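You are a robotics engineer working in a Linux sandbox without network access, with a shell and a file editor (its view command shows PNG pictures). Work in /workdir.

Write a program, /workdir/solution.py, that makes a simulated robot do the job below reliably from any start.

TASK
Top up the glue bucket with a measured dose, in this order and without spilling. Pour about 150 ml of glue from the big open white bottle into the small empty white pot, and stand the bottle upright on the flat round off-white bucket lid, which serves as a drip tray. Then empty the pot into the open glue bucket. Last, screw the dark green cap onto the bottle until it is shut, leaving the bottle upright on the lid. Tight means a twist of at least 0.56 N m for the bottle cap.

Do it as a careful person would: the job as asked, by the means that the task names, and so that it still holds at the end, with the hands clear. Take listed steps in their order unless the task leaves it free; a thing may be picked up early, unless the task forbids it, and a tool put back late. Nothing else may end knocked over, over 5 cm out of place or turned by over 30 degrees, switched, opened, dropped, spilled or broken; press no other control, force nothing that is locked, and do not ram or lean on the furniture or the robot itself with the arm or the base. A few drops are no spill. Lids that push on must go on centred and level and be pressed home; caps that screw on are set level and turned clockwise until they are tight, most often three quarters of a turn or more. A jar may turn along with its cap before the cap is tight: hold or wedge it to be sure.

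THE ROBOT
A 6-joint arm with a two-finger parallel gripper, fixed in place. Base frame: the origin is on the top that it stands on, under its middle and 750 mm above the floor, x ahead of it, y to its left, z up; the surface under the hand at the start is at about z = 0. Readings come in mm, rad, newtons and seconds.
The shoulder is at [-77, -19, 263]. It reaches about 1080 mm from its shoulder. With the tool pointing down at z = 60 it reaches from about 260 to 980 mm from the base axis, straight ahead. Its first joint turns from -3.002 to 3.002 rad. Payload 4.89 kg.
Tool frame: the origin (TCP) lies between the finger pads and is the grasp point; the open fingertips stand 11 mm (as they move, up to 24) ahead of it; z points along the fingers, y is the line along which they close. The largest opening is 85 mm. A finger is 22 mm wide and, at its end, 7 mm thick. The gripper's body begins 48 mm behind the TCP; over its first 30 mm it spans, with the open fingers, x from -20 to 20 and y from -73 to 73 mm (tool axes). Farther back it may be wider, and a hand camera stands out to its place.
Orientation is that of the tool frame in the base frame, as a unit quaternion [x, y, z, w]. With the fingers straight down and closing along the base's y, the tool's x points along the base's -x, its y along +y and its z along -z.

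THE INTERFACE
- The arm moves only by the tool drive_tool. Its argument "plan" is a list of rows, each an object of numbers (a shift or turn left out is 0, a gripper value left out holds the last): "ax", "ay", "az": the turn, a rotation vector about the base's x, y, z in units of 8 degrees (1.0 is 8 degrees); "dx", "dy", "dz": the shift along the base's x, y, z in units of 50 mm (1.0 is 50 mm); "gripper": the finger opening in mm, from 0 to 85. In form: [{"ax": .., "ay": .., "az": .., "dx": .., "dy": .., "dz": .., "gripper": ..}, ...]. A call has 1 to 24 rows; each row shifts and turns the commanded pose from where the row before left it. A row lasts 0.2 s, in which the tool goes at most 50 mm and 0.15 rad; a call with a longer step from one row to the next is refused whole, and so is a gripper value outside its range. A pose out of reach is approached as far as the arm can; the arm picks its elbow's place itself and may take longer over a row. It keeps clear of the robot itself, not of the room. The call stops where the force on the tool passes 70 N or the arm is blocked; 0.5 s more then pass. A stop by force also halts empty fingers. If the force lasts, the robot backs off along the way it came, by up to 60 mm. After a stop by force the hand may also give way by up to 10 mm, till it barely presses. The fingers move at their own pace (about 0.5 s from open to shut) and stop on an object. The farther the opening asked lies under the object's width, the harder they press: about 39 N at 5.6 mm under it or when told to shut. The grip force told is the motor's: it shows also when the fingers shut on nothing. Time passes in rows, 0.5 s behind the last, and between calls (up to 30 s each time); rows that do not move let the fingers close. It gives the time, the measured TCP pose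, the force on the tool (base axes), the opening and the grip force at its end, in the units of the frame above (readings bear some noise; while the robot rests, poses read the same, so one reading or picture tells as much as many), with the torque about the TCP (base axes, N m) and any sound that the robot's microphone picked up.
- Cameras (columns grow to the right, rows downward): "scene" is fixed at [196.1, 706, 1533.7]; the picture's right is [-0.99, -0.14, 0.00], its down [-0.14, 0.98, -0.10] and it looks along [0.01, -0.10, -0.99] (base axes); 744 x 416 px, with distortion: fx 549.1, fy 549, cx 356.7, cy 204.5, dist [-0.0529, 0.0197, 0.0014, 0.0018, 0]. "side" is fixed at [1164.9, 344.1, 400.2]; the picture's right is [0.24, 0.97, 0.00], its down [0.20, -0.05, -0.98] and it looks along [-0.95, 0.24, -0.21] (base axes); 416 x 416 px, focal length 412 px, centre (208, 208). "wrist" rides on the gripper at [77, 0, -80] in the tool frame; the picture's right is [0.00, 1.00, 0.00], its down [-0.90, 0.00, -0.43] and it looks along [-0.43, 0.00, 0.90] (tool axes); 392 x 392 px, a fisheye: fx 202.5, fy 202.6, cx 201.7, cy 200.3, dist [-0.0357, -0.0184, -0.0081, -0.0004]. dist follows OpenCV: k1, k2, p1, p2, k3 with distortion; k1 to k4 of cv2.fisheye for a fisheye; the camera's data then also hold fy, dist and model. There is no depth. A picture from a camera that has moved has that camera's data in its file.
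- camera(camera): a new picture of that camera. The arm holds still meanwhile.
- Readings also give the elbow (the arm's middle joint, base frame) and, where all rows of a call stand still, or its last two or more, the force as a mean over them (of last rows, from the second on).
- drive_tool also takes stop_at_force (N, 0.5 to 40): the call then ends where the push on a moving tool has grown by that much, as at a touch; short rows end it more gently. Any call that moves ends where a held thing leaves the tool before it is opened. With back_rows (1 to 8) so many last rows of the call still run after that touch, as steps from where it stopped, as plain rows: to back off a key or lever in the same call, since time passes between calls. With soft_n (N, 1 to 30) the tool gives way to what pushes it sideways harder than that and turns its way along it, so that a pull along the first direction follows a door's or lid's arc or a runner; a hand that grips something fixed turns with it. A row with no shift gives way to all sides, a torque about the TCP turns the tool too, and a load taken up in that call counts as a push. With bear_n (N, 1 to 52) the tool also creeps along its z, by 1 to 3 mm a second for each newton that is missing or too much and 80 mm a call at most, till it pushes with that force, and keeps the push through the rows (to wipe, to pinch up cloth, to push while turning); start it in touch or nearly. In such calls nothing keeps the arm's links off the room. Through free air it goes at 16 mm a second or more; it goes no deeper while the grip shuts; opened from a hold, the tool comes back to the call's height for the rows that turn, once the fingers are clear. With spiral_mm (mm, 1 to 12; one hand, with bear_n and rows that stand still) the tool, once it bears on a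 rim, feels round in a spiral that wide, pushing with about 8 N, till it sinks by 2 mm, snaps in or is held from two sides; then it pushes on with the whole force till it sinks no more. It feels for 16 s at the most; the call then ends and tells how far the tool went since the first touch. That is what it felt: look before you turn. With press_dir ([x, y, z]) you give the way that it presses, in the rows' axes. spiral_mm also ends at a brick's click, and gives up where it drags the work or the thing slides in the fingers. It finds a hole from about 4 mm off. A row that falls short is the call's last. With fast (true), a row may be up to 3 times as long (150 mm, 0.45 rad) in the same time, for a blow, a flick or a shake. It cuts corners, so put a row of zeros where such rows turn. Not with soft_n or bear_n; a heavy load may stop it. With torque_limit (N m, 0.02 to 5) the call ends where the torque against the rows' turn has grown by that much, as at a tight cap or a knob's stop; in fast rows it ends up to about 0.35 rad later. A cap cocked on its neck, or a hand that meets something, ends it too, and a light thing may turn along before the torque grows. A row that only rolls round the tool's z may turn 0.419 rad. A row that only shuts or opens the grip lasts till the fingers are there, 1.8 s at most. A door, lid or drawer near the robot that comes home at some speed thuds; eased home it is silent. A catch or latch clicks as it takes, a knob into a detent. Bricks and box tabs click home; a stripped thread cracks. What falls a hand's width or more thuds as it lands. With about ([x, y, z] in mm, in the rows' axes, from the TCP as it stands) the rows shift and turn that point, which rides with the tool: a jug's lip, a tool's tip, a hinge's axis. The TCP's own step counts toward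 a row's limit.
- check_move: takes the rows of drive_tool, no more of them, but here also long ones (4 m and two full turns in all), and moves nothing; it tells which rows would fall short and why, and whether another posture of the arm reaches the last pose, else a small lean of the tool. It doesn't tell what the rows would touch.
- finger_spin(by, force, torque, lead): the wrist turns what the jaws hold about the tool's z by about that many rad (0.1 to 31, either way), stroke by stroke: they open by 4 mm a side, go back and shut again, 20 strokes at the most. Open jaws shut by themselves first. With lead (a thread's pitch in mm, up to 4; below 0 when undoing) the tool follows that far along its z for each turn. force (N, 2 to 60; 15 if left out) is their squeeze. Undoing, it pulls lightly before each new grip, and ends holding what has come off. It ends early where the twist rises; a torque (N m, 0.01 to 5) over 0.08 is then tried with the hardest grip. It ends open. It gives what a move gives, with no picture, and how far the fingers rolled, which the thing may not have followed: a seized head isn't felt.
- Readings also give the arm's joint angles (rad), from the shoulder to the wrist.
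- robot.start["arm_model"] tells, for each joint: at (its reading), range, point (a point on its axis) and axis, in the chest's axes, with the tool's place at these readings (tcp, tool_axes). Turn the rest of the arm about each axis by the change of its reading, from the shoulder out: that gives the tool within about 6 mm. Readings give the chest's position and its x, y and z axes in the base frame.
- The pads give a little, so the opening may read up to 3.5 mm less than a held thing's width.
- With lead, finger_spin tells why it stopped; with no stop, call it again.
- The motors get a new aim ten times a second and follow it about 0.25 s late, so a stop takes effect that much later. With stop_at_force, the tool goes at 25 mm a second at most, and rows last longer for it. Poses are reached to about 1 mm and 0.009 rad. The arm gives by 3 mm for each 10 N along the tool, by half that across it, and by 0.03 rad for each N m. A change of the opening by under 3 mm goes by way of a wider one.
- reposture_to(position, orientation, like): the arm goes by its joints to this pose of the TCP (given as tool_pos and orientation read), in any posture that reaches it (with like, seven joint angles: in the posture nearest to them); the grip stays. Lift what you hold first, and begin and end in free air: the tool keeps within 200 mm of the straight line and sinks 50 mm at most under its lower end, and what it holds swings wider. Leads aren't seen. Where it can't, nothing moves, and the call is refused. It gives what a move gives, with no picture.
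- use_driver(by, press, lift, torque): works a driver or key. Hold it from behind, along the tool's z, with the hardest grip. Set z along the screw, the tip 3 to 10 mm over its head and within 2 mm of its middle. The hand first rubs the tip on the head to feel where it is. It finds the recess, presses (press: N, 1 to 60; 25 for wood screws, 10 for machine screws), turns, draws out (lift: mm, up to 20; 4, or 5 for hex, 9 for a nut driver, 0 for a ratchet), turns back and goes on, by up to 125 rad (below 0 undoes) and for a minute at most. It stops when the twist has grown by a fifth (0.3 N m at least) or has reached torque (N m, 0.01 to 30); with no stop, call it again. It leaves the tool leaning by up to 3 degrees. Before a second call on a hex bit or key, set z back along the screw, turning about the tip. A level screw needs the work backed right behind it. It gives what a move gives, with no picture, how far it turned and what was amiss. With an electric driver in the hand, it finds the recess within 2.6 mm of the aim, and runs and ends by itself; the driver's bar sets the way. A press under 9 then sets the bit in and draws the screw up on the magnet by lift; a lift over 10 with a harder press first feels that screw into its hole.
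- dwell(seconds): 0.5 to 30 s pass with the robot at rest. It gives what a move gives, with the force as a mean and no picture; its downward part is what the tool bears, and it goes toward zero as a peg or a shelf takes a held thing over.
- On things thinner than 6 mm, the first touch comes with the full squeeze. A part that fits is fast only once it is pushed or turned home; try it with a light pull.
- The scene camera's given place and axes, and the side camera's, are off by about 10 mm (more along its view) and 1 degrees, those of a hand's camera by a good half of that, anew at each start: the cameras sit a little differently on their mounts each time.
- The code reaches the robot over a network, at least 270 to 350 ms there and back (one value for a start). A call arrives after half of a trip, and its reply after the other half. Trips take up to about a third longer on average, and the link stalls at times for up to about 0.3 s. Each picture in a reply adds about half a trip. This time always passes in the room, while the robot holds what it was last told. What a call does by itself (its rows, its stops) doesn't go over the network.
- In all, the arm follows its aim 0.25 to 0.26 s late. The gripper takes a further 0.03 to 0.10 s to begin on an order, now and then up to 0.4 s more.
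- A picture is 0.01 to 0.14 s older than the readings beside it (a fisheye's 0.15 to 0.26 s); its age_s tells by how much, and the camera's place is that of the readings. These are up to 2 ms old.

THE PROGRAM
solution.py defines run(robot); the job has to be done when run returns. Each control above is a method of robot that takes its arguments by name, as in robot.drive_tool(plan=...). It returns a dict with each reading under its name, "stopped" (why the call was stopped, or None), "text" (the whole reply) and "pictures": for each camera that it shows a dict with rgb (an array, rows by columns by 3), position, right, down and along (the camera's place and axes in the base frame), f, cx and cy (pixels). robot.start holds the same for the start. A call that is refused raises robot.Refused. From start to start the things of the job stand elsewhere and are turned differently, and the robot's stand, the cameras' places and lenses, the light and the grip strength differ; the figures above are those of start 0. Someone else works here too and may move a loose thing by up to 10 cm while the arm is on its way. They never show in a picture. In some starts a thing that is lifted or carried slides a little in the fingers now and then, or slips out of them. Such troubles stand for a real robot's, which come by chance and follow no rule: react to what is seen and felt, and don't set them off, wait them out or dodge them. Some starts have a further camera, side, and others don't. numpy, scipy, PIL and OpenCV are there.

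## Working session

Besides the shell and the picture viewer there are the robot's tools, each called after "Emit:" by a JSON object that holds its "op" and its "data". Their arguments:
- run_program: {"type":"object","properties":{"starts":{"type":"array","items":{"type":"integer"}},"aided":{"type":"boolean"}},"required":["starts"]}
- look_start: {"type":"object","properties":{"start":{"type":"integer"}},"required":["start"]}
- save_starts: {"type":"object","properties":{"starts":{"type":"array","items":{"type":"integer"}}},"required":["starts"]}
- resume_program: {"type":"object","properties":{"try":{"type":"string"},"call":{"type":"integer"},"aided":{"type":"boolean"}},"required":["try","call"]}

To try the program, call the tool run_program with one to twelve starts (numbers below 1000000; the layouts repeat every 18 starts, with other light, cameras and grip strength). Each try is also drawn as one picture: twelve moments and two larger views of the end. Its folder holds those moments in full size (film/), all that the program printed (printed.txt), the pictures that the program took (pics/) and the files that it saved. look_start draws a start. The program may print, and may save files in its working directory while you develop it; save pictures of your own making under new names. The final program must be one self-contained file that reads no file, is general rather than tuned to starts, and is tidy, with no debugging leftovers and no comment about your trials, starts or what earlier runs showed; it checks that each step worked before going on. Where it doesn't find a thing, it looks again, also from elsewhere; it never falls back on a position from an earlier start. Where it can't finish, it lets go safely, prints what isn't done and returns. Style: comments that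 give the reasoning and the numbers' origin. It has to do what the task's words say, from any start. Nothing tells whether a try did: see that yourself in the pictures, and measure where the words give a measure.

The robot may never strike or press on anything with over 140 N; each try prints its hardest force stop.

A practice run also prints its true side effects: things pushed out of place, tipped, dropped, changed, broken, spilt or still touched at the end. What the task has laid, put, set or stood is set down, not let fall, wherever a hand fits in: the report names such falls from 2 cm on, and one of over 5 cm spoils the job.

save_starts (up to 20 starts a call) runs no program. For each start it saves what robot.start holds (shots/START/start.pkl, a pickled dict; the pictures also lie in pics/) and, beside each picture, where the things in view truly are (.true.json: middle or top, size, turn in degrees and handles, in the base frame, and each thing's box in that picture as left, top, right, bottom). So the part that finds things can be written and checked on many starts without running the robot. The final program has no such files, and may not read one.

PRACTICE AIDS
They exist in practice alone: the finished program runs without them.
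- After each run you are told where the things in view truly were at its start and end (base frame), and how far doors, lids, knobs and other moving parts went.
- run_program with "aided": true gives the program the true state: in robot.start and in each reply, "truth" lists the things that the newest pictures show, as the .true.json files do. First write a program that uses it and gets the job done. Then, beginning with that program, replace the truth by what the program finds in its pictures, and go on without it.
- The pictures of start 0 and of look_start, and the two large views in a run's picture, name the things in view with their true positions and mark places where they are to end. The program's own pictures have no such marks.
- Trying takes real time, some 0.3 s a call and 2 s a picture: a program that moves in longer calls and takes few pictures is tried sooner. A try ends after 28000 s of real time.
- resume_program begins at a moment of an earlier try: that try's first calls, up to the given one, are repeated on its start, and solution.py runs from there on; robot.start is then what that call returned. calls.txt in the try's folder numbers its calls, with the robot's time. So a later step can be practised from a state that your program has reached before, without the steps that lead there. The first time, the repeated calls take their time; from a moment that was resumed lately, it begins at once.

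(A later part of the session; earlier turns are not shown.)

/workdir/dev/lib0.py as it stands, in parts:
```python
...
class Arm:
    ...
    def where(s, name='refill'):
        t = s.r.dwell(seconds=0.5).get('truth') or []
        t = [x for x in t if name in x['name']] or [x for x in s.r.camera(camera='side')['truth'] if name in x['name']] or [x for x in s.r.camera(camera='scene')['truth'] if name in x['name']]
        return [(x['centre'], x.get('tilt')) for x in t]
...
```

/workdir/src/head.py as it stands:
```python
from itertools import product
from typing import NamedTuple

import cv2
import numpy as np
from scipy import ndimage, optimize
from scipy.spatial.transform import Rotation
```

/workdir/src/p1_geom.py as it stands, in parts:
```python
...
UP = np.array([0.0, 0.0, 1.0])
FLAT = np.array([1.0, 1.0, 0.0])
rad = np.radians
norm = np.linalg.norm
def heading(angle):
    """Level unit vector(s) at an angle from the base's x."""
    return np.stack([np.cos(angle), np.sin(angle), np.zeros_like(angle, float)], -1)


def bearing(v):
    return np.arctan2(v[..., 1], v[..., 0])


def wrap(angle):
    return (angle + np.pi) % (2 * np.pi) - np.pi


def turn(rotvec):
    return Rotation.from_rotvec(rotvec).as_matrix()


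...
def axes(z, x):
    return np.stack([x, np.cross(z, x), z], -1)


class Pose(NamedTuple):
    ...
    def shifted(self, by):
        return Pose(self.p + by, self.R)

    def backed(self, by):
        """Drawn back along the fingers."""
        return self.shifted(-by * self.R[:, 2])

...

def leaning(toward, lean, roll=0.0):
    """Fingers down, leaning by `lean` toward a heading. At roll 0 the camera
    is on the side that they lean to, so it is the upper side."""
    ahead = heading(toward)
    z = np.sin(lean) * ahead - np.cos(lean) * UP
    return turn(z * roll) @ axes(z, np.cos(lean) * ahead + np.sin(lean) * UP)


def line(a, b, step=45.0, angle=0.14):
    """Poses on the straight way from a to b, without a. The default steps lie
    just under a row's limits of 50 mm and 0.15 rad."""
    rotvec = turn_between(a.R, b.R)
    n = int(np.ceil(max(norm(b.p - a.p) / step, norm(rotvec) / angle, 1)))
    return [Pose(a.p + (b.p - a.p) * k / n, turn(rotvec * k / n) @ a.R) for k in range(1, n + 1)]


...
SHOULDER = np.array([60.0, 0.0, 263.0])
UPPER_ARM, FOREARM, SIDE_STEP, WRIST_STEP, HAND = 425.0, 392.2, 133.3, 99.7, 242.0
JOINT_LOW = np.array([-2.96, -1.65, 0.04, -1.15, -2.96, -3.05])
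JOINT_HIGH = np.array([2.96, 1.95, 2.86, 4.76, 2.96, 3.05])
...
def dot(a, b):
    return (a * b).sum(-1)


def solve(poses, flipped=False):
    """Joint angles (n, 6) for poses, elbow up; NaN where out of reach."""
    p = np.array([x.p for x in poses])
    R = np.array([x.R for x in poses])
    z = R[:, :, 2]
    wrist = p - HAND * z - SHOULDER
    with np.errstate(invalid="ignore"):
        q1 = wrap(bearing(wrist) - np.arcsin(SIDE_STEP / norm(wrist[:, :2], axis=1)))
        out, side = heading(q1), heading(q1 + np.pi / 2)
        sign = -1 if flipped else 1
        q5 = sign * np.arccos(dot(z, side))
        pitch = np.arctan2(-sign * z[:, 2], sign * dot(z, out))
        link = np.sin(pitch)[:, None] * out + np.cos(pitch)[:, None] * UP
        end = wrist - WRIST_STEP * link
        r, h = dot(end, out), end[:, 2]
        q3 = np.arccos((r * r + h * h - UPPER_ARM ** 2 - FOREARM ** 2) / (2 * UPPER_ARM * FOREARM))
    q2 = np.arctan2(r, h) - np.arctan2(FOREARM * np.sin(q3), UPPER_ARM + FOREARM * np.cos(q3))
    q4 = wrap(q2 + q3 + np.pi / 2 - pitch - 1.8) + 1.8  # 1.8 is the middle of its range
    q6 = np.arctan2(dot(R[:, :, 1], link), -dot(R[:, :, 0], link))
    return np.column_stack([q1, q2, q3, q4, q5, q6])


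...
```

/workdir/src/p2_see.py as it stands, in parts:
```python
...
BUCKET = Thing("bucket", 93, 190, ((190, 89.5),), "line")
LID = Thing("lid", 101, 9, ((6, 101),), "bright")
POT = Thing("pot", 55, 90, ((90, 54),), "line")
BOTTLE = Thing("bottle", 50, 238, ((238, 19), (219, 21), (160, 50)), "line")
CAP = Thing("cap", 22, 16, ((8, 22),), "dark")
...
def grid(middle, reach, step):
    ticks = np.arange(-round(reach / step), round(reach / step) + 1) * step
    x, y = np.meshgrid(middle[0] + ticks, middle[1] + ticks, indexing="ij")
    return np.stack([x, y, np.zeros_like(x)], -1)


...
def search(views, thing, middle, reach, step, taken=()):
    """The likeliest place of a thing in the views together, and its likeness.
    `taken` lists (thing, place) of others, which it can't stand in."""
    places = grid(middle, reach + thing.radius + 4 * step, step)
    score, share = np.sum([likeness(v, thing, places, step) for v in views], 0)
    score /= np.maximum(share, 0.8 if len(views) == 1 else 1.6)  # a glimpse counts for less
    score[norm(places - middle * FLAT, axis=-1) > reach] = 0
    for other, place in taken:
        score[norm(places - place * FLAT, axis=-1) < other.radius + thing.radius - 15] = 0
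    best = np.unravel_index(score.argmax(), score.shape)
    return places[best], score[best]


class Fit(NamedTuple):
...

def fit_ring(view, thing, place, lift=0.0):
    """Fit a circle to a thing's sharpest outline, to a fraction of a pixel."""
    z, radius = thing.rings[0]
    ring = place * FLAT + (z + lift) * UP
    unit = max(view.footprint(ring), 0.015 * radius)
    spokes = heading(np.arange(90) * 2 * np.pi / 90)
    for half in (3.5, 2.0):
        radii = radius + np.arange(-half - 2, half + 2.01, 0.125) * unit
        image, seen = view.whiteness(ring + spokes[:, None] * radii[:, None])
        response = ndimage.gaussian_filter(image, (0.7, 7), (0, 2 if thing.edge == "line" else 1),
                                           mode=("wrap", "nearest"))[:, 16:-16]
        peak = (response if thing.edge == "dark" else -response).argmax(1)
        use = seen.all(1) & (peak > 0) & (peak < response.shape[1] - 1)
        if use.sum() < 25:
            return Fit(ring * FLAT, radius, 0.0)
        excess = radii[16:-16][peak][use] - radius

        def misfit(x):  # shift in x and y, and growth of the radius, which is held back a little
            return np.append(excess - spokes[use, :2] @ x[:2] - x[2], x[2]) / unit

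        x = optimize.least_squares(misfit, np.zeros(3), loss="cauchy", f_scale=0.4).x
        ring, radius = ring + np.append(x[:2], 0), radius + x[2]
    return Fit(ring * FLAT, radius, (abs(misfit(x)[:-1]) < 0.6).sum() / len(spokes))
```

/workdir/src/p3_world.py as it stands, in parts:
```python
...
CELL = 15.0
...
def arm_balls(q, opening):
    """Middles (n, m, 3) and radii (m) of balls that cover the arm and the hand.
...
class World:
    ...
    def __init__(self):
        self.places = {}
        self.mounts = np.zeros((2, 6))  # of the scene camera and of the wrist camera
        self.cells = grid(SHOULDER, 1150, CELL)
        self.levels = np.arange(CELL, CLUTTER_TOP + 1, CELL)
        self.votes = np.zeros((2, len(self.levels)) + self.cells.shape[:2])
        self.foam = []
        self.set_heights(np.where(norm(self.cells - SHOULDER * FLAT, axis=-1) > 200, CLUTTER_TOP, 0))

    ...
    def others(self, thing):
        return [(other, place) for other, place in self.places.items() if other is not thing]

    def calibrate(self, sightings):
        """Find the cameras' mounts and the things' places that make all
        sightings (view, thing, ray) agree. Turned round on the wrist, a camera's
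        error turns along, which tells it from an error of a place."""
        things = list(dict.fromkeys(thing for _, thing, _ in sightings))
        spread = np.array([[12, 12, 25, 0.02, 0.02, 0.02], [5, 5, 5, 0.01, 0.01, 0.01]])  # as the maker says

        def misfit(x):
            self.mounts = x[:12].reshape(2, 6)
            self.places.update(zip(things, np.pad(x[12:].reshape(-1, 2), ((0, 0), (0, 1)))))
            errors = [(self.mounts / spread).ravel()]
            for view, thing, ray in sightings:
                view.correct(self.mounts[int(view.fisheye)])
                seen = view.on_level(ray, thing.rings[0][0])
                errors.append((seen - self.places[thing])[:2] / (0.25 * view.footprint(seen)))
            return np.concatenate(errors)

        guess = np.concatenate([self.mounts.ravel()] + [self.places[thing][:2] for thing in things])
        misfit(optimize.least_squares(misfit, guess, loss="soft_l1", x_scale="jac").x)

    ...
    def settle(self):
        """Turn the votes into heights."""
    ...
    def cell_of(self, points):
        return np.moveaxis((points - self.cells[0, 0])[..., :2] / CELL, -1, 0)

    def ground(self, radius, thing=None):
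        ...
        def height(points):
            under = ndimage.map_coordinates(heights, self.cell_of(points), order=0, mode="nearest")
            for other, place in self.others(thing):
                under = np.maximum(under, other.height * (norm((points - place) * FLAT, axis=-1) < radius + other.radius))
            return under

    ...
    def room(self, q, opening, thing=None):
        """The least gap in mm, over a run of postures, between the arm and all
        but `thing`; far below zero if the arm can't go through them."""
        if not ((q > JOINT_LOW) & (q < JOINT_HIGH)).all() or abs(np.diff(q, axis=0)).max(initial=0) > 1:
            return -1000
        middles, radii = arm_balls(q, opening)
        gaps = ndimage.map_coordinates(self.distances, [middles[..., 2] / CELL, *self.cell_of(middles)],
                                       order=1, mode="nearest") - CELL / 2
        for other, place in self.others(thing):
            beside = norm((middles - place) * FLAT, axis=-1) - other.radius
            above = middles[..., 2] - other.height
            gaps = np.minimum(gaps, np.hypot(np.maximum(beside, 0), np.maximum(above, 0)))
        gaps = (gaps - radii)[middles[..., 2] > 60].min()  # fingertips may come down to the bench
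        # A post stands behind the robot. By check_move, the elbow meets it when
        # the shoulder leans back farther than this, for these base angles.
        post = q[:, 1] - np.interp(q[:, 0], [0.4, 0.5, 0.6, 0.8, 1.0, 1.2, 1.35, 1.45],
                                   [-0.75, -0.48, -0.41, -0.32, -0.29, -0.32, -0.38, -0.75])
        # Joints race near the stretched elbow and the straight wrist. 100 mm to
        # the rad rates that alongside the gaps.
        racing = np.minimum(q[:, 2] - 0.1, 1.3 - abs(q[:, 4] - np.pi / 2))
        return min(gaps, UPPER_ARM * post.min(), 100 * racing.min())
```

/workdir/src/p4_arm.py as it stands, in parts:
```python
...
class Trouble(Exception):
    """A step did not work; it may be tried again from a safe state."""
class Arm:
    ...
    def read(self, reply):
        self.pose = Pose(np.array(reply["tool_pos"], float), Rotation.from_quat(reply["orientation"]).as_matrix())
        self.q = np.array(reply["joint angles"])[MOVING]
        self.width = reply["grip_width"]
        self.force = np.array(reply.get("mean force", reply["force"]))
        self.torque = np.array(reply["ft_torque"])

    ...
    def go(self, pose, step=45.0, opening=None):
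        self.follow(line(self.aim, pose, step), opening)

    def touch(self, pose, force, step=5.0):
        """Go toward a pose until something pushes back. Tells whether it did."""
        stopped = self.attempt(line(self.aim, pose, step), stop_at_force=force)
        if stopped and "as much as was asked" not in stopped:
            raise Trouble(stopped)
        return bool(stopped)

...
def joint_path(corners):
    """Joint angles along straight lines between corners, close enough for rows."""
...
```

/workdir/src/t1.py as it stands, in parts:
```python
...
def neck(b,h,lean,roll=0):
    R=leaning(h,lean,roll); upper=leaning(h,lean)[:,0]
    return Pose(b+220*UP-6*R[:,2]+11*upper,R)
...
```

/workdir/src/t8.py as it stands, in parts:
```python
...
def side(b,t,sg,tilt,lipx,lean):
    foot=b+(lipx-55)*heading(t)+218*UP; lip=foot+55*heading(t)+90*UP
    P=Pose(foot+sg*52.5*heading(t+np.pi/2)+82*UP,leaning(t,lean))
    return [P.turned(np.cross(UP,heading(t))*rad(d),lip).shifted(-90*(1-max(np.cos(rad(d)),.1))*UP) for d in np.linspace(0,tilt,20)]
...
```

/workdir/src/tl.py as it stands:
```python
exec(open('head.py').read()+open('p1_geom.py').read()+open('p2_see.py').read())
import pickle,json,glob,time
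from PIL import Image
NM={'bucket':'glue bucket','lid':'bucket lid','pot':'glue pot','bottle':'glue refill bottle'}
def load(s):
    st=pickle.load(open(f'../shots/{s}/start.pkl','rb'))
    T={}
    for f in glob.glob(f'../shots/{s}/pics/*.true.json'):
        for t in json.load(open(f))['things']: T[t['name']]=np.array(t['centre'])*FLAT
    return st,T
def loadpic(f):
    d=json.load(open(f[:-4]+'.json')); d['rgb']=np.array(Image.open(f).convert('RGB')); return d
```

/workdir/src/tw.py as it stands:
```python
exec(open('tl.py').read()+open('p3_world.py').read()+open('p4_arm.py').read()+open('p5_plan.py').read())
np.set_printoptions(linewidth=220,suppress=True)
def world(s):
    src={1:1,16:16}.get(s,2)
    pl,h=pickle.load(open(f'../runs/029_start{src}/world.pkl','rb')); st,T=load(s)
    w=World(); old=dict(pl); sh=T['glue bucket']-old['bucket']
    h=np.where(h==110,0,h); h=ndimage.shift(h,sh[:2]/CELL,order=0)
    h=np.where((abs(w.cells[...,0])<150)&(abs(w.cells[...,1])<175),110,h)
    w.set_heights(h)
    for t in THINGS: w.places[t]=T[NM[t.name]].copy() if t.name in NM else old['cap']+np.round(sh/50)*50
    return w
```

```bash
cd /workdir/src; python - <<'EOF'
import re
s=open('p1_geom.py').read()
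s=s.replace('''def leaning(toward, lean, roll=0.0):
    """Fingers down, leaning by `lean` toward a heading. At roll 0 the camera
    is on the side that they lean to, so it is the upper side."""
    ahead = heading(toward)
    z = np.sin(lean) * ahead - np.cos(lean) * UP
    return turn(z * roll) @ axes(z, np.cos(lean) * ahead + np.sin(lean) * UP)
''','''def leaning(toward, lean=0.0):
    """Fingers down, pointing by `lean` toward a heading. The camera is on the
    side that they point to, so it is the upper side."""
    ahead = heading(toward)
    return axes(np.sin(lean) * ahead - np.cos(lean) * UP, np.cos(lean) * ahead + np.sin(lean) * UP)
''')
s=s.replace('def solve(poses, flipped=False):','def solve(poses):')
s=s.replace('''        sign = -1 if flipped else 1
        q5 = sign * np.arccos(dot(z, side))
        pitch = np.arctan2(-sign * z[:, 2], sign * dot(z, out))
''','''        q5 = np.arccos(dot(z, side))
        pitch = np.arctan2(-z[:, 2], dot(z, out))
''')
s=s.replace('''def bearing(v):''','''def level_gap(a, b):
    """Distance between points, seen from above."""
    return norm((a - b) * FLAT, axis=-1)


def bearing(v):''')
open('p1_geom.py','w').write(s)

s=open('p2_see.py').read()
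s=s.replace('''    places = grid(middle, reach + thing.radius + 4 * step, step)
''','''    places = grid(middle, reach + thing.radius + 4 * step, step) + middle[2] * UP
''')
s=s.replace("score[norm(places - middle * FLAT, axis=-1) > reach] = 0","score[level_gap(places, middle) > reach] = 0")
s=s.replace("score[norm(places - place * FLAT, axis=-1) < other.radius + thing.radius - 15] = 0",
"""if (thing, other) not in ((BOTTLE, LID), (LID, BOTTLE)):
            score[level_gap(places, place) < other.radius + thing.radius - 15] = 0""")
s=s.replace("def fit_ring(view, thing, place, lift=0.0):","def fit_ring(view, thing, place):")
s=s.replace("ring = place * FLAT + (z + lift) * UP","ring = place + z * UP")
s=s.replace("return Fit(ring * FLAT, radius, 0.0)","return Fit(place, radius, 0.0)")
s=s.replace("return Fit(ring * FLAT, radius, (abs","return Fit(ring - z * UP, radius, (abs")
open('p2_see.py','w').write(s)

s=open('p3_world.py').read()
s=s.replace("np.where(norm(self.cells - SHOULDER * FLAT, axis=-1) > 200","np.where(level_gap(self.cells, SHOULDER) > 200")
s=s.replace("""                under = np.maximum(under, other.height * (norm((points - place) * FLAT, axis=-1) < radius + other.radius))
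""","""                near = level_gap(points, place) < radius + other.radius
                under = np.maximum(under, near * (place[2] + other.height))
""")
s=s.replace("""            beside = norm((middles - place) * FLAT, axis=-1) - other.radius
            above = middles[..., 2] - other.height
""","""            beside = level_gap(middles, place) - other.radius
            above = middles[..., 2] - place[2] - other.height
""")
s=s.replace('''    def calibrate(self, sightings):''','''    def put(self, thing, foot):
        """Note that a thing stands under `foot`, on the bench or on the lid."""
        on_lid = level_gap(foot, self.places[LID]) < LID.radius
        self.places[thing] = foot * FLAT + on_lid * LID.height * UP

    def calibrate(self, sightings):''')
open('p3_world.py','w').write(s)

s=open('p4_arm.py').read()
s=s.replace('''    def touch(self''','''    def settle(self, pose, step=20.0):
        """Go to a pose, then take out the millimetre or two by which it is missed."""
        self.go(pose, step)
        self.aim = self.pose
        self.go(pose)

    def touch(self''')
open('p4_arm.py','w').write(s)
EOF
cat > p5_plan.py <<'EOF'
# ---------------------------------------------------------------- planning

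MARGIN = 6.0  # least gap round the arm's balls, which are generous themselves
STAND_OFF = 110.0  # from so far back the wrist camera has a grip's place in its middle
LIFT = 19.0  # things are carried this low, so that one that slips out stays upright
HEADINGS = rad(np.arange(0, 360, 10.0))


class Grip(NamedTuple):
    """How a thing is held by a hand that points toward some heading."""
    thing: Thing
    lean: float  # of the fingers toward the heading
    bank: float  # of the hand about the heading
    left: float  # TCP from the thing's axis
    over: float  # TCP from the thing's foot
    opening: float  # on the way in and out
    width: float  # read when it is held
    girth: float  # radius to keep free round the thing while it is carried

    def pose(self, foot, toward):
        return Pose(foot + self.left * heading(toward + np.pi / 2) + self.over * UP,
                    turn(self.bank * heading(toward)) @ leaning(toward, self.lean))

    def stance(self, pose):
        """The reverse: the held thing's foot and the heading."""
        plain = self.pose(np.zeros(3), 0.0)
        turned = pose.R @ plain.R.T
        return pose.p - turned @ plain.p, bearing(turned[:, 0])

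    def room(self, world, poses):
        return world.room(solve(poses), self.width, self.thing)

    def room_to_take(self, world, foot, toward):
        pose = self.pose(foot, toward)
        return world.room(solve(line(pose.backed(STAND_OFF + 20), pose, 20)), self.opening, self.thing)


# The bottle is wider than the gripper opens, so it is held by its 22 mm long
# neck. Leaning 60 degrees, the pads' lower edge just clears the shoulder.
NECK_GRIP = Grip(BOTTLE, rad(60), 0.0, 0.0, 232.5, 85, 38, 62)
# So is the pot. Its wall, which slopes by 0.1 rad, is pinched at one side, where
# the inner finger stays out of the glue as it runs to the lip.
WALL_GRIPS = [Grip(POT, rad(45), -0.1 * side, 49.5 * side, 82, 36, 7, 67) for side in (1, -1)]
# Shut on the cap, the fingertips stand 22 mm ahead of the TCP, 2 mm over the bench.
CAP_GRIP = Grip(CAP, 0.0, 0.0, 0.0, 24, 70, 43.6, 60)

# A kilogram of glue would twist the bottle's neck out of the fingers, so it is
# tipped over the bucket's rim as a rest, with its foot 50 mm deep in the bucket.
REST = 87.0  # the rim's inner radius
FOOT_IN_BUCKET = 140.0
POUR_REACH = 293.0  # bucket to pot: the mouth ends 275 mm out, and the stream falls a little ahead
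STEEPEST = 94.0  # degrees
POT_TILT = 110.0  # degrees; the pot's lower wall then slopes down by 26


def bottle_over(bucket, toward):
    """The foot of the bottle as it hangs in the bucket's mouth, 20 mm clear of the rim."""
    return bucket + (REST - BOTTLE.radius - 20) * heading(toward) + FOOT_IN_BUCKET * UP


def bottle_tipped(bucket, toward, degrees):
    ahead = heading(toward)
    upright = NECK_GRIP.pose(bottle_over(bucket, toward) + 20 * ahead, toward)
    rim = bucket + REST * ahead + BUCKET.height * UP
    return [upright.turned(np.cross(UP, ahead) * rad(d), rim) for d in degrees]


def pot_over(bucket, toward):
    """The pot's foot before it is tipped: its far lip is 10 mm past the
    bucket's middle, and it is 31 mm over the rim, in case it slides."""
    return bucket + (10 - POT.radius) * heading(toward) + (BUCKET.height + 31) * UP


def pot_tipped(grip, bucket, toward, degrees):
    """The pot turns about its far lip, which sinks as the pot's foot rises."""
    foot = pot_over(bucket, toward)
    lip = foot + POT.radius * heading(toward) + POT.height * UP
    return [grip.pose(foot, toward).turned(np.cross(UP, heading(toward)) * rad(d), lip)
            .shifted(-POT.height * (1 - max(np.cos(rad(d)), 0.1)) * UP) for d in degrees]


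def plan_travel(world, start, goal):
    """Postures for the empty hand from one posture to another. Where the
    straight way isn't free, the arm is raised at either end."""
    def raised(q, by):
        shoulder = min(by, max(q[1] + 0.2, 0))  # farther back than -0.2 rad is the post
        return q - [0, shoulder, by - shoulder, by, 0, 0]

    need = min(MARGIN, world.room(start[None], 85) - 1)
    for up, down in sorted(product((0, 0.15, 0.3, 0.5, 0.75), repeat=2), key=sum):
        corners = [start] + [raised(q, by) for q, by in ((start, up), (goal, down)) if by] + [goal]
        path = joint_path(corners)
        if world.room(path, 85) >= need:
            return path
    return None


def plan_carry(world, grip, start, goal):
    """Poses that carry a thing upright from one stance (foot, heading) to over
    another, round what is in the way rather than over it, and as low as may be."""
    (first, first_toward), (last, last_toward) = start, goal
    ground = world.ground(grip.girth, grip.thing)
    routes = []
    for via in grid((first + last) / 2, 400, 50).reshape(-1, 3):
        legs = [np.linspace(a, b, int(norm(b - a) / 22) + 2)[1:] for a, b in ((first * FLAT, via), (via, last * FLAT))]
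        track = np.vstack([first * FLAT] + legs)
        heights = ground(track)
        lengths = norm(np.diff(track, axis=0), axis=1)
        # Over tall things, 12 mm more allow for a slide in the fingers.
        routes.append(((lengths * (1 + heights[1:] / 20)).sum(), track, heights + LIFT + 12 * (heights > 50)))
    for _, track, heights in sorted(routes, key=lambda route: route[0])[:25]:
        towards = first_toward + wrap(last_toward - first_toward) * np.linspace(0, 1, len(track))
        poses = [grip.pose(*start)]
        for k in range(1, len(track)):  # rise before a step, sink after it
            level = max(heights[k - 1], heights[k]) * UP
            for pose in (grip.pose(track[k - 1] + level, towards[k - 1]), grip.pose(track[k] + level, towards[k])):
                if norm(pose.p - poses[-1].p) > 0.01:
                    poses += line(poses[-1], pose, 24, 0.1)
        if grip.room(world, poses[1:]) >= MARGIN:
            return poses[1:]
    return None


def plan_take(world, grip, goal):
    """The heading from which to take a thing that is to be carried to a stance:
    one with room, and with little to turn on the way."""
    foot = world.places[grip.thing]
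    rooms = np.array([grip.room_to_take(world, foot, toward) for toward in HEADINGS])
    merits = np.minimum(rooms, 45) - 8 * abs(wrap(HEADINGS - goal[1]))
    for k in np.argsort(-merits)[:12]:
        if rooms[k] >= MARGIN and plan_carry(world, grip, (foot, HEADINGS[k]), goal):
            return HEADINGS[k]
    return None


def pour_room(world, toward):
    """How much room there is for pouring from the bucket's rim toward a heading."""
    bucket = world.places[BUCKET]
    under = bucket + np.linspace(0, POUR_REACH, 12)[:, None] * heading(toward)
    if (ndimage.map_coordinates(world.heights, world.cell_of(under), order=0) > FOOT_IN_BUCKET).any():
        return -1000
    above = NECK_GRIP.pose(bottle_over(bucket, toward) + 80 * UP, toward)
    return NECK_GRIP.room(world, [above] + bottle_tipped(bucket, toward, np.linspace(0, STEEPEST, 24)))


def plan_pour(world):
    """The pot's place for the pour: on bare bench, where the arm has most room."""
    towards = rad(np.arange(0, 360, 3.0))
    spots = world.places[BUCKET] + POUR_REACH * heading(towards)
    tight, wide = (world.ground(POT.radius + gap, POT)(spots) for gap in (13, 35))
    near_lid = level_gap(spots, world.places[LID]) < LID.radius + POT.radius + 10
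    options = []
    for k in np.flatnonzero((tight <= 10) & ~near_lid):  # 10 mm: flat wrappers, bearable but not liked
        room = pour_room(world, towards[k])
        if room >= MARGIN:
            options.append((min(room, 40) - 1.5 * tight[k] - 0.5 * min(wide[k], 16), k))
    if not options:
        raise Trouble("no free place for the pot beside the bucket")
    return spots[max(options)[1]]


def plan_emptying(world):
    """Grips and stances for tipping the pot into the bucket, the roomiest first."""
    bucket = world.places[BUCKET]
    clutter = world.ground(POT.radius + 20, POT)
    options = []
    for grip, toward in product(WALL_GRIPS, HEADINGS):
        foot = pot_over(bucket, toward)
        room = grip.room(world, pot_tipped(grip, bucket, toward, np.linspace(0, POT_TILT, 20)))
        if room >= MARGIN and clutter(foot[None])[0] <= foot[2] - 20:
            options.append((room, grip, (foot, toward)))
    return [option[1:] for option in sorted(options, key=lambda option: -option[0])]


def plan_standing(world, grips, foot):
    """Grips and stances for setting a thing down at a place, the roomiest first."""
    natural = bearing(foot - SHOULDER)
    options = []
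    for grip, toward in product(grips, HEADINGS):
        room = grip.room_to_take(world, foot, toward)
        if room >= MARGIN:
            options.append((min(room, 45) - 5 * abs(wrap(toward - natural)), grip, (foot, toward)))
    return [option[1:] for option in sorted(options, key=lambda option: -option[0])]
EOF
cat > t9.py <<'EOF'
exec(open('tw.py').read())
import sys
def first(w,opts):
    for i,(g,goal) in enumerate(opts[:8]):
        t=plan_take(w,g,goal)
        if t is not None:
            P=plan_carry(w,g,(w.places[g.thing],t),goal); z=[g.stance(p)[0][2] for p in P]
            return '%s#%d L%d take %d(%d) goal %d rows %d zmax %d high %d room %d'%(g.thing.name,i,np.sign(g.left),np.degrees(t),g.room_to_take(w,w.places[g.thing],t),np.degrees(goal[1]),len(P),max(z),sum(np.array(z)>35),g.room(w,P)),g,goal
    return 'NONE of %d'%len(opts),None,None
for s in map(int,sys.argv[1:]) if sys.argv[1:] else range(18):
    t0=time.time(); w=world(s); b=w.places[BUCKET]
    S=plan_pour(w); u=bearing(S-b); print(s,'u %.0f room %.0f'%(np.degrees(u),pour_room(w,u)))
    print('   ',first(w,plan_standing(w,WALL_GRIPS,S))[0]); w.places[POT]=S
    print('   ',first(w,[(NECK_GRIP,(bottle_over(b,u),u))])[0])
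    o=plan_standing(w,[NECK_GRIP],w.places[LID]+9*UP); P=plan_carry(w,NECK_GRIP,(bottle_over(b,u),u),o[0][1]); print('    to lid',P and len(P),round(np.degrees(o[0][1][1])))
    w.put(BOTTLE,w.places[LID]); E=plan_emptying(w)
    r,g,goal=first(w,E); print('   ',r,g and round(g.room(w,pot_tipped(g,b,goal[1],np.linspace(0,110,20)))))
    print('   ',first(w,plan_standing(w,[CAP_GRIP],w.places[BOTTLE]+238*UP))[0] if 0 else first(w,[(CAP_GRIP,(w.places[BOTTLE],bearing(w.places[BOTTLE])))])[0],'%.1fs'%(time.time()-t0))
EOF
python t9.py
```

```text
0 u 150 room 40
    pot#0 L1 take 350(42) goal 10 rows 32 zmax 29 high 0 room 35
    bottle#0 L0 take 119(31) goal 150 rows 36 zmax 221 high 20 room 12
    to lid None 30
    pot#0 L1 take 350(55) goal 350 rows 22 zmax 221 high 14 room 50 53
    cap#0 L0 take 140(22) goal 66 rows 35 zmax 278 high 23 room 6 3.6s
1 u -78 room 28
    pot#0 L-1 take 340(50) goal 340 rows 22 zmax 19 high 0 room 39
    bottle#0 L0 take 280(61) goal -78 rows 37 zmax 221 high 19 room 28
    to lid 28 300
    pot#1 L1 take 90(51) goal 130 rows 24 zmax 221 high 19 room 60 55
    cap#0 L0 take 330(80) goal -25 rows 32 zmax 278 high 17 room 7 2.2s
2 u 132 room 36
    pot#0 L1 take 50(50) goal 29 rows 24 zmax 28 high 0 room 6
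    bottle#0 L0 take 160(26) goal 132 rows 38 zmax 221 high 20 room 10
    to lid None 20
    pot#0 L1 take 350(55) goal 350 rows 26 zmax 221 high 16 room 46 51
    cap#0 L0 take 160(40) goal 65 rows 37 zmax 278 high 23 room 9 4.9s
3 u 132 room 36
    pot#3 L-1 take 70(40) goal 170 rows 27 zmax 28 high 0 room 43
    bottle#0 L0 take 170(34) goal 132 rows 33 zmax 221 high 17 room 13
    to lid None 20
    pot#0 L1 take 350(55) goal 350 rows 26 zmax 221 high 16 room 46 51
    cap#0 L0 take 160(40) goal 65 rows 37 zmax 278 high 23 room 9 8.0s
4 u 132 room 36
    pot#0 L1 take 20(54) goal 29 rows 23 zmax 28 high 0 room 22
    bottle#0 L0 take 160(30) goal 132 rows 35 zmax 221 high 18 room 8
    to lid None 20
    pot#0 L1 take 350(55) goal 350 rows 26 zmax 221 high 16 room 46 51
    cap#0 L0 take 160(40) goal 65 rows 37 zmax 278 high 23 room 9 3.5s
5 u 132 room 36
    pot#0 L-1 take 0(64) goal 350 rows 28 zmax 19 high 0 room 7
    bottle#0 L0 take 190(51) goal 132 rows 40 zmax 221 high 17 room 18
    to lid None 80
    pot#0 L1 take 350(55) goal 350 rows 26 zmax 221 high 16 room 46 51
    NONE of 1 3.2s
6 u 132 room 36
    pot#0 L1 take 40(63) goal 29 rows 29 zmax 28 high 0 room 10
    bottle#0 L0 take 160(26) goal 132 rows 42 zmax 221 high 21 room 6
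    to lid None 20
    pot#0 L1 take 350(55) goal 350 rows 26 zmax 221 high 16 room 46 51
    cap#0 L0 take 160(40) goal 65 rows 37 zmax 278 high 23 room 9 4.7s
7 u 120 room 15
    pot#0 L1 take 29(74) goal 29 rows 26 zmax 28 high 0 room 46
    NONE of 1
    to lid None 20
    pot#0 L1 take 330(59) goal 330 rows 24 zmax 221 high 14 room 52 37
    NONE of 1 6.9s
8 u 132 room 36
    pot#0 L1 take 20(64) goal 29 rows 23 zmax 28 high 0 room 20
    bottle#0 L0 take 160(29) goal 132 rows 36 zmax 221 high 19 room 12
    to lid None 20
    pot#0 L1 take 350(55) goal 350 rows 26 zmax 221 high 16 room 46 51
    cap#0 L0 take 160(40) goal 65 rows 37 zmax 278 high 23 room 9 4.2s
9 u 132 room 36
    pot#0 L1 take 40(59) goal 29 rows 27 zmax 27 high 0 room 16
    bottle#0 L0 take 150(26) goal 132 rows 35 zmax 221 high 19 room 7
    to lid None 20
    pot#0 L1 take 350(55) goal 350 rows 26 zmax 221 high 16 room 46 51
    cap#0 L0 take 160(40) goal 65 rows 37 zmax 278 high 23 room 9 4.0s
10 u 150 room 40
    pot#0 L1 take 40(52) goal 10 rows 32 zmax 28 high 0 room 17
    bottle#0 L0 take 119(37) goal 150 rows 39 zmax 221 high 22 room 6
    to lid None 20
    pot#0 L1 take 350(55) goal 350 rows 22 zmax 221 high 14 room 50 53
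    cap#0 L0 take 160(37) goal 61 rows 37 zmax 278 high 23 room 9 2.5s
11 u 132 room 36
    pot#0 L1 take 29(63) goal 29 rows 27 zmax 28 high 0 room 11
    bottle#0 L0 take 160(27) goal 132 rows 40 zmax 221 high 20 room 8
    to lid None 20
    pot#0 L1 take 350(55) goal 350 rows 26 zmax 221 high 16 room 46 51
    cap#0 L0 take 160(40) goal 65 rows 37 zmax 278 high 23 room 9 4.1s
12 u 150 room 40
    pot#0 L1 take 29(32) goal 10 rows 35 zmax 28 high 0 room 34
    bottle#0 L0 take 119(32) goal 150 rows 37 zmax 221 high 18 room 6
    to lid None 20
    pot#0 L1 take 350(55) goal 350 rows 22 zmax 221 high 14 room 50 53
    cap#0 L0 take 160(37) goal 61 rows 37 zmax 278 high 23 room 9 3.1s
13 u 132 room 36
    pot#0 L1 take 29(58) goal 29 rows 31 zmax 28 high 0 room 26
    bottle#0 L0 take 160(30) goal 132 rows 34 zmax 221 high 19 room 13
    to lid None 20
    pot#0 L1 take 350(55) goal 350 rows 26 zmax 221 high 16 room 46 51
    cap#0 L0 take 160(40) goal 58 rows 41 zmax 278 high 24 room 11 3.8s
14 u 111 room 22
    pot#0 L-1 take 310(52) goal 160 rows 43 zmax 19 high 0 room 42
    NONE of 1
    to lid None 50
    pot#0 L1 take 350(52) goal 330 rows 26 zmax 221 high 14 room 52 37
    cap#0 L0 take 140(24) goal 71 rows 25 zmax 278 high 23 room 8 4.2s
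15 u 135 room 32
    pot#0 L-1 take 0(47) goal 350 rows 25 zmax 28 high 0 room 8
    bottle#0 L0 take 180(43) goal 135 rows 31 zmax 221 high 20 room 30
    to lid None 20
    pot#0 L1 take 350(55) goal 350 rows 23 zmax 221 high 14 room 50 51
    cap#0 L0 take 160(40) goal 65 rows 37 zmax 278 high 23 room 9 1.5s
16 u -30 room 28
    pot#0 L1 take 40(50) goal 40 rows 30 zmax 49 high 3 room 25
    bottle#0 L0 take 330(55) goal -30 rows 30 zmax 221 high 20 room 27
    to lid 28 350
    pot#2 L1 take 130(65) goal 180 rows 23 zmax 221 high 18 room 59 55
    cap#0 L0 take 20(124) goal 19 rows 34 zmax 278 high 17 room 9 5.4s
17 u 132 room 36
    pot#0 L1 take 40(56) goal 29 rows 29 zmax 28 high 0 room 13
    bottle#0 L0 take 160(27) goal 132 rows 37 zmax 221 high 18 room 8
    to lid None 30
    pot#0 L1 take 350(55) goal 350 rows 26 zmax 221 high 16 room 46 51
    cap#0 L0 take 160(40) goal 67 rows 36 zmax 278 high 23 room 8 4.3s
```

```bash
cd /workdir/src; python - <<'EOF'
s=open('head.py').read()
s=s.replace("from scipy import ndimage, optimize\n","from scipy import ndimage, optimize, sparse\nfrom scipy.sparse.csgraph import dijkstra\n")
open('head.py','w').write(s)

s=open('p1_geom.py').read()
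s=s.replace('''def solve(poses):
    """Joint angles (n, 6) for poses, elbow up; NaN where out of reach."""
    p = np.array([x.p for x in poses])
    R = np.array([x.R for x in poses])
''','''def solve(poses):
    """Joint angles (n, 6), elbow up, for a list of poses or a pose of arrays;
    NaN where out of reach."""
    p, R = poses if isinstance(poses, Pose) else map(np.array, zip(*poses))
''')
open('p1_geom.py','w').write(s)

s=open('p3_world.py').read()
a=s.index('    def room(self')
s=s[:a]+'''    def rooms(self, q, opening, thing=None):
        """For each posture, the least gap in mm between the arm and all but
        `thing`; far below zero if the arm can't take it."""
        possible = ((q > JOINT_LOW) & (q < JOINT_HIGH)).all(1)
        q = np.nan_to_num(q)
        middles, radii = arm_balls(q, opening)
        gaps = ndimage.map_coordinates(self.distances, [middles[..., 2] / CELL, *self.cell_of(middles)],
                                       order=1, mode="nearest") - CELL / 2
        for other, place in self.others(thing):
            beside = level_gap(middles, place) - other.radius
            above = middles[..., 2] - place[2] - other.height
            gaps = np.minimum(gaps, np.hypot(np.maximum(beside, 0), np.maximum(above, 0)))
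        gaps = np.where(middles[..., 2] > 60, gaps - radii, np.inf).min(1)  # fingertips may come down to the bench
        # A post stands behind the robot. By check_move, the elbow meets it when
        # the shoulder leans back farther than this, for these base angles.
        post = q[:, 1] - np.interp(q[:, 0], [0.4, 0.5, 0.6, 0.8, 1.0, 1.2, 1.35, 1.45],
                                   [-0.75, -0.48, -0.41, -0.32, -0.29, -0.32, -0.38, -0.75])
        # Joints race near the stretched elbow and the straight wrist, and stop
        # at the ends of their ranges. 100 mm to the rad rates that like a gap.
        racing = np.minimum(q[:, 2] - 0.1, 1.3 - abs(q[:, 4] - np.pi / 2))
        spare = np.minimum(q - JOINT_LOW, JOINT_HIGH - q).min(1) + 0.04
        return np.where(possible, np.min([gaps, UPPER_ARM * post, 100 * racing, 100 * spare], 0), -1000)

    def room(self, q, opening, thing=None):
        """The least room over a run of postures, which must not leap."""
        return -1000 if abs(np.diff(q, axis=0)).max(initial=0) > 1 else self.rooms(q, opening, thing).min()
'''
open('p3_world.py','w').write(s)

s=open('p5_plan.py').read()
a=s.index('def plan_carry'); b=s.index('def pour_room')
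s=s[:a]+'''def carrying_height(world, grip, girth, feet):
    """Over tall things, 12 mm more allow for a slide in the fingers."""
    ground = world.ground(girth, grip.thing)(feet)
    return ground + LIFT + 12 * (ground > 50)


def plan_route(world, grip, start, goal):
    """The cheapest way to carry a thing from one stance (foot, heading) to
    another: short, roomy, and round what is in the way rather than over it.
    A heading of None is free. Gives the cost, the feet and the headings."""
    (first, first_toward), (last, last_toward) = start, goal
    along = bearing(last - first)
    steps = max(round(level_gap(first, last) / 30), 1)
    side = 8  # nodes, 30 mm apart, beside the straight way and beyond its ends
    lengthwise = np.concatenate([np.arange(-side, 0) * 30.0, np.linspace(0, level_gap(first, last), steps + 1),
                                 level_gap(first, last) + np.arange(1, side + 1) * 30.0])
    a, b, towards = np.meshgrid(lengthwise, np.arange(-side, side + 1) * 30.0,
                                HEADINGS + (last_toward or 0), indexing="ij")
    nodes, towards = np.arange(a.size).reshape(a.shape), towards.ravel()
    feet = first * FLAT + np.outer(a, heading(along)) + np.outer(b, heading(along + np.pi / 2))
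    feet[:, 2] = carrying_height(world, grip, grip.girth + 10, feet)
    q = solve(grip.pose(feet, towards))
    rooms = world.rooms(q, grip.width, grip.thing)
    toll = np.where(rooms > MARGIN, feet[:, 2] / LIFT + (25 / np.maximum(rooms, MARGIN)) ** 2, np.inf)

    def ends(candidates, foot, toward):
        """Cost of beginning or ending with each heading."""
        if toward is not None:
            return np.where(abs(wrap(towards[candidates] - toward)) < rad(5.01), 1.0, np.inf)
        room = np.array([grip.room_to_take(world, foot, t) for t in towards[candidates]])
        return np.where(room > MARGIN, 6000 / np.maximum(room, MARGIN), np.inf)

    firsts, lasts = nodes[side, side], nodes[side + steps, side]
    source = nodes.size
    edges = [(np.full(len(firsts), source), firsts, ends(firsts, first, first_toward))]
    for step in product((-1, 0, 1), repeat=3):
        if step > (0, 0, 0):  # each pair of neighbours once; only the headings wrap round
            one, other = nodes[1:-1, 1:-1].ravel(), np.roll(nodes, step, (0, 1, 2))[1:-1, 1:-1].ravel()
            swing = abs(q[one] - q[other]).max(1)
            cost = (np.hypot(level_gap(feet[one], feet[other]), 80 * swing)) * (toll[one] + toll[other]) / 2
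            edges.append((one, other, np.where(swing < 0.8, cost, np.inf)))
    one, other, cost = (np.concatenate(part) for part in zip(*edges))
    use = np.isfinite(cost)
    graph = sparse.csr_matrix((cost[use], (one[use], other[use])), shape=(source + 1, source + 1))
    costs, before = dijkstra(graph, directed=False, indices=source, return_predecessors=True)
    costs = costs[lasts] + ends(lasts, last, last_toward)
    way = [lasts[costs.argmin()]]
    if np.isinf(costs.min()):
        return np.inf, None, None
    while before[way[0]] != source:
        way.insert(0, before[way[0]])
    return costs.min(), feet[way] * FLAT, np.unwrap(towards[way])


def along_route(world, grip, start, feet, towards):
    """Poses from a stance along a route, with its corners rounded. The thing
    rises before a step and sinks after it."""
    track = np.column_stack([feet, towards])
    track[1:-1] = (track[:-2] + 2 * track[1:-1] + track[2:]) / 4
    track[0] = *(start[0] * FLAT), start[1]
    feet, towards = track[:, :3], track[:, 3]
    heights = carrying_height(world, grip, grip.girth, feet)
    poses = [grip.pose(*start)]
    for k in range(1, len(track)):
        level = max(heights[k - 1], heights[k]) * UP
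        for pose in (grip.pose(feet[k - 1] + level, towards[k - 1]), grip.pose(feet[k] + level, towards[k])):
            if norm(pose.p - poses[-1].p) > 0.01 or norm(pose.R - poses[-1].R) > 0.001:
                poses += line(poses[-1], pose, 31, 0.1)
    return poses[1:]


'''+s[b:]
a=s.index('def plan_standing')
s=s[:a].rstrip()+'\n'
open('p5_plan.py','w').write(s)
EOF
cat > t9.py <<'EOF'
exec(open('tw.py').read())
import sys
def show(w,g,start,goal):
    c,f,t=plan_route(w,g,start,goal)
    if f is None: return 'NONE %s'%g.thing.name
    P=along_route(w,g,(start[0],t[0]),f,t); z=[g.stance(p)[0][2] for p in P]
    return '%s c%d take %d(%d) goal %d rows %d zmax %d high %d room %d'%(g.thing.name,c,np.degrees(t[0]),g.room_to_take(w,start[0],t[0]),np.degrees(t[-1]),len(P),max(z),sum(np.array(z)>35),g.room(w,P))
for s in map(int,sys.argv[1:]) if sys.argv[1:] else range(18):
    t0=time.time(); w=world(s); b=w.places[BUCKET]
    S=plan_pour(w); u=bearing(S-b); print(s,'u %.0f room %.0f'%(np.degrees(u),pour_room(w,u)))
    print('   ',[show(w,g,(w.places[POT],None),(S,None)) for g in WALL_GRIPS]); w.places[POT]=S
    print('   ',show(w,NECK_GRIP,(w.places[BOTTLE],None),(bottle_over(b,u),u)),'|',show(w,NECK_GRIP,(bottle_over(b,u),u),(w.places[LID]+9*UP,None)))
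    w.put(BOTTLE,w.places[LID]); E=plan_emptying(w); g,goal=E[0]
    print('   ',show(w,g,(S,None),goal),round(g.room(w,pot_tipped(g,b,goal[1],np.linspace(0,110,20)))),'|',show(w,CAP_GRIP,(w.places[CAP],None),(w.places[BOTTLE]+238*UP,None)),'%.1fs'%(time.time()-t0))
EOF
python t9.py 0 1 2 5 7 12 14 16
```

```text
0 u 150 room 40
    ['pot c1164 take 350(42) goal 290 rows 32 zmax 28 high 0 room 39', 'pot c1096 take 340(49) goal 239 rows 33 zmax 28 high 0 room 50']
    bottle c2850 take 150(26) goal 150 rows 32 zmax 220 high 18 room 26 | bottle c2372 take 150(27) goal 170 rows 30 zmax 221 high 21 room 50
    pot c2916 take 270(99) goal 140 rows 43 zmax 221 high 21 room 23 26 | cap c3223 take 160(22) goal 190 rows 34 zmax 278 high 18 room 24 2.3s
1 u -78 room 28
    ['pot c754 take 100(121) goal 40 rows 26 zmax 19 high 0 room 50', 'pot c885 take 170(74) goal 300 rows 28 zmax 19 high 0 room 35']
    bottle c2689 take 272(48) goal 281 rows 29 zmax 221 high 16 room 28 | bottle c2515 take 280(21) goal 280 rows 20 zmax 221 high 15 room 27
    pot c2099 take 440(65) goal 490 rows 22 zmax 220 high 17 room 58 55 | cap c3028 take 210(102) goal 230 rows 29 zmax 278 high 15 room 24 1.8s
2 u 132 room 36
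    ['pot c881 take 140(50) goal 210 rows 23 zmax 28 high 0 room 50', 'pot c874 take 10(63) goal -69 rows 26 zmax 28 high 0 room 51']
    bottle c2850 take 162(27) goal 132 rows 32 zmax 220 high 17 room 27 | bottle c2338 take 130(24) goal 170 rows 24 zmax 221 high 18 room 44
    pot c3198 take 290(96) goal 140 rows 49 zmax 221 high 21 room 24 31 | cap c3696 take 170(41) goal 190 rows 38 zmax 278 high 18 room 19 1.9s
5 u 132 room 36
    ['pot c1408 take 80(37) goal 210 rows 37 zmax 19 high 0 room 37', 'pot c1541 take 0(64) goal -210 rows 47 zmax 19 high 0 room 22']
    bottle c2498 take 202(54) goal 132 rows 33 zmax 221 high 15 room 50 | bottle c2669 take 130(24) goal 160 rows 36 zmax 221 high 19 room 29
    pot c2675 take 199(74) goal 140 rows 35 zmax 221 high 17 room 44 31 | NONE cap 2.3s
7 u 120 room 15
    ['pot c991 take 90(60) goal 239 rows 36 zmax 19 high 0 room 50', 'pot c963 take 0(67) goal -59 rows 32 zmax 19 high 0 room 50']
    bottle c2879 take 169(32) goal 119 rows 40 zmax 220 high 21 room 32 | bottle c2167 take 119(16) goal 170 rows 24 zmax 221 high 20 room 37
    pot c3178 take 290(75) goal 150 rows 36 zmax 221 high 31 room 21 22 | cap c3956 take 170(42) goal 140 rows 39 zmax 278 high 25 room 13 2.0s
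12 u 150 room 40
    ['pot c1448 take 20(23) goal -69 rows 37 zmax 28 high 0 room 25', 'pot c1294 take 340(37) goal 239 rows 41 zmax 28 high 0 room 38']
    bottle c2822 take 150(26) goal 150 rows 44 zmax 220 high 19 room 26 | bottle c2316 take 150(27) goal 170 rows 22 zmax 221 high 16 room 50
    pot c3015 take 260(99) goal 140 rows 42 zmax 221 high 20 room 12 26 | cap c3185 take 160(37) goal 190 rows 36 zmax 278 high 18 room 23 2.1s
14 u 111 room 22
    ['pot c752 take 0(60) goal -109 rows 28 zmax 19 high 0 room 51', 'pot c768 take 310(52) goal 180 rows 29 zmax 19 high 0 room 52']
    bottle c2528 take 201(60) goal 111 rows 37 zmax 221 high 19 room 44 | bottle c2500 take 110(11) goal 170 rows 37 zmax 221 high 21 room 34
    pot c2621 take 150(43) goal 150 rows 34 zmax 221 high 22 room 37 22 | cap c3192 take 160(24) goal 170 rows 18 zmax 278 high 17 room 18 2.2s
16 u -30 room 28
    ['pot c1281 take 150(118) goal 140 rows 32 zmax 35 high 3 room 36', 'pot c1234 take 130(101) goal 110 rows 32 zmax 35 high 0 room 34']
    bottle c2456 take 320(40) goal 330 rows 22 zmax 221 high 15 room 27 | bottle c2556 take 330(23) goal 330 rows 20 zmax 221 high 15 room 27
    pot c1994 take 490(65) goal 540 rows 23 zmax 221 high 17 room 37 55 | cap c3030 take 280(108) goal 280 rows 29 zmax 278 high 15 room 23 2.2s
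```

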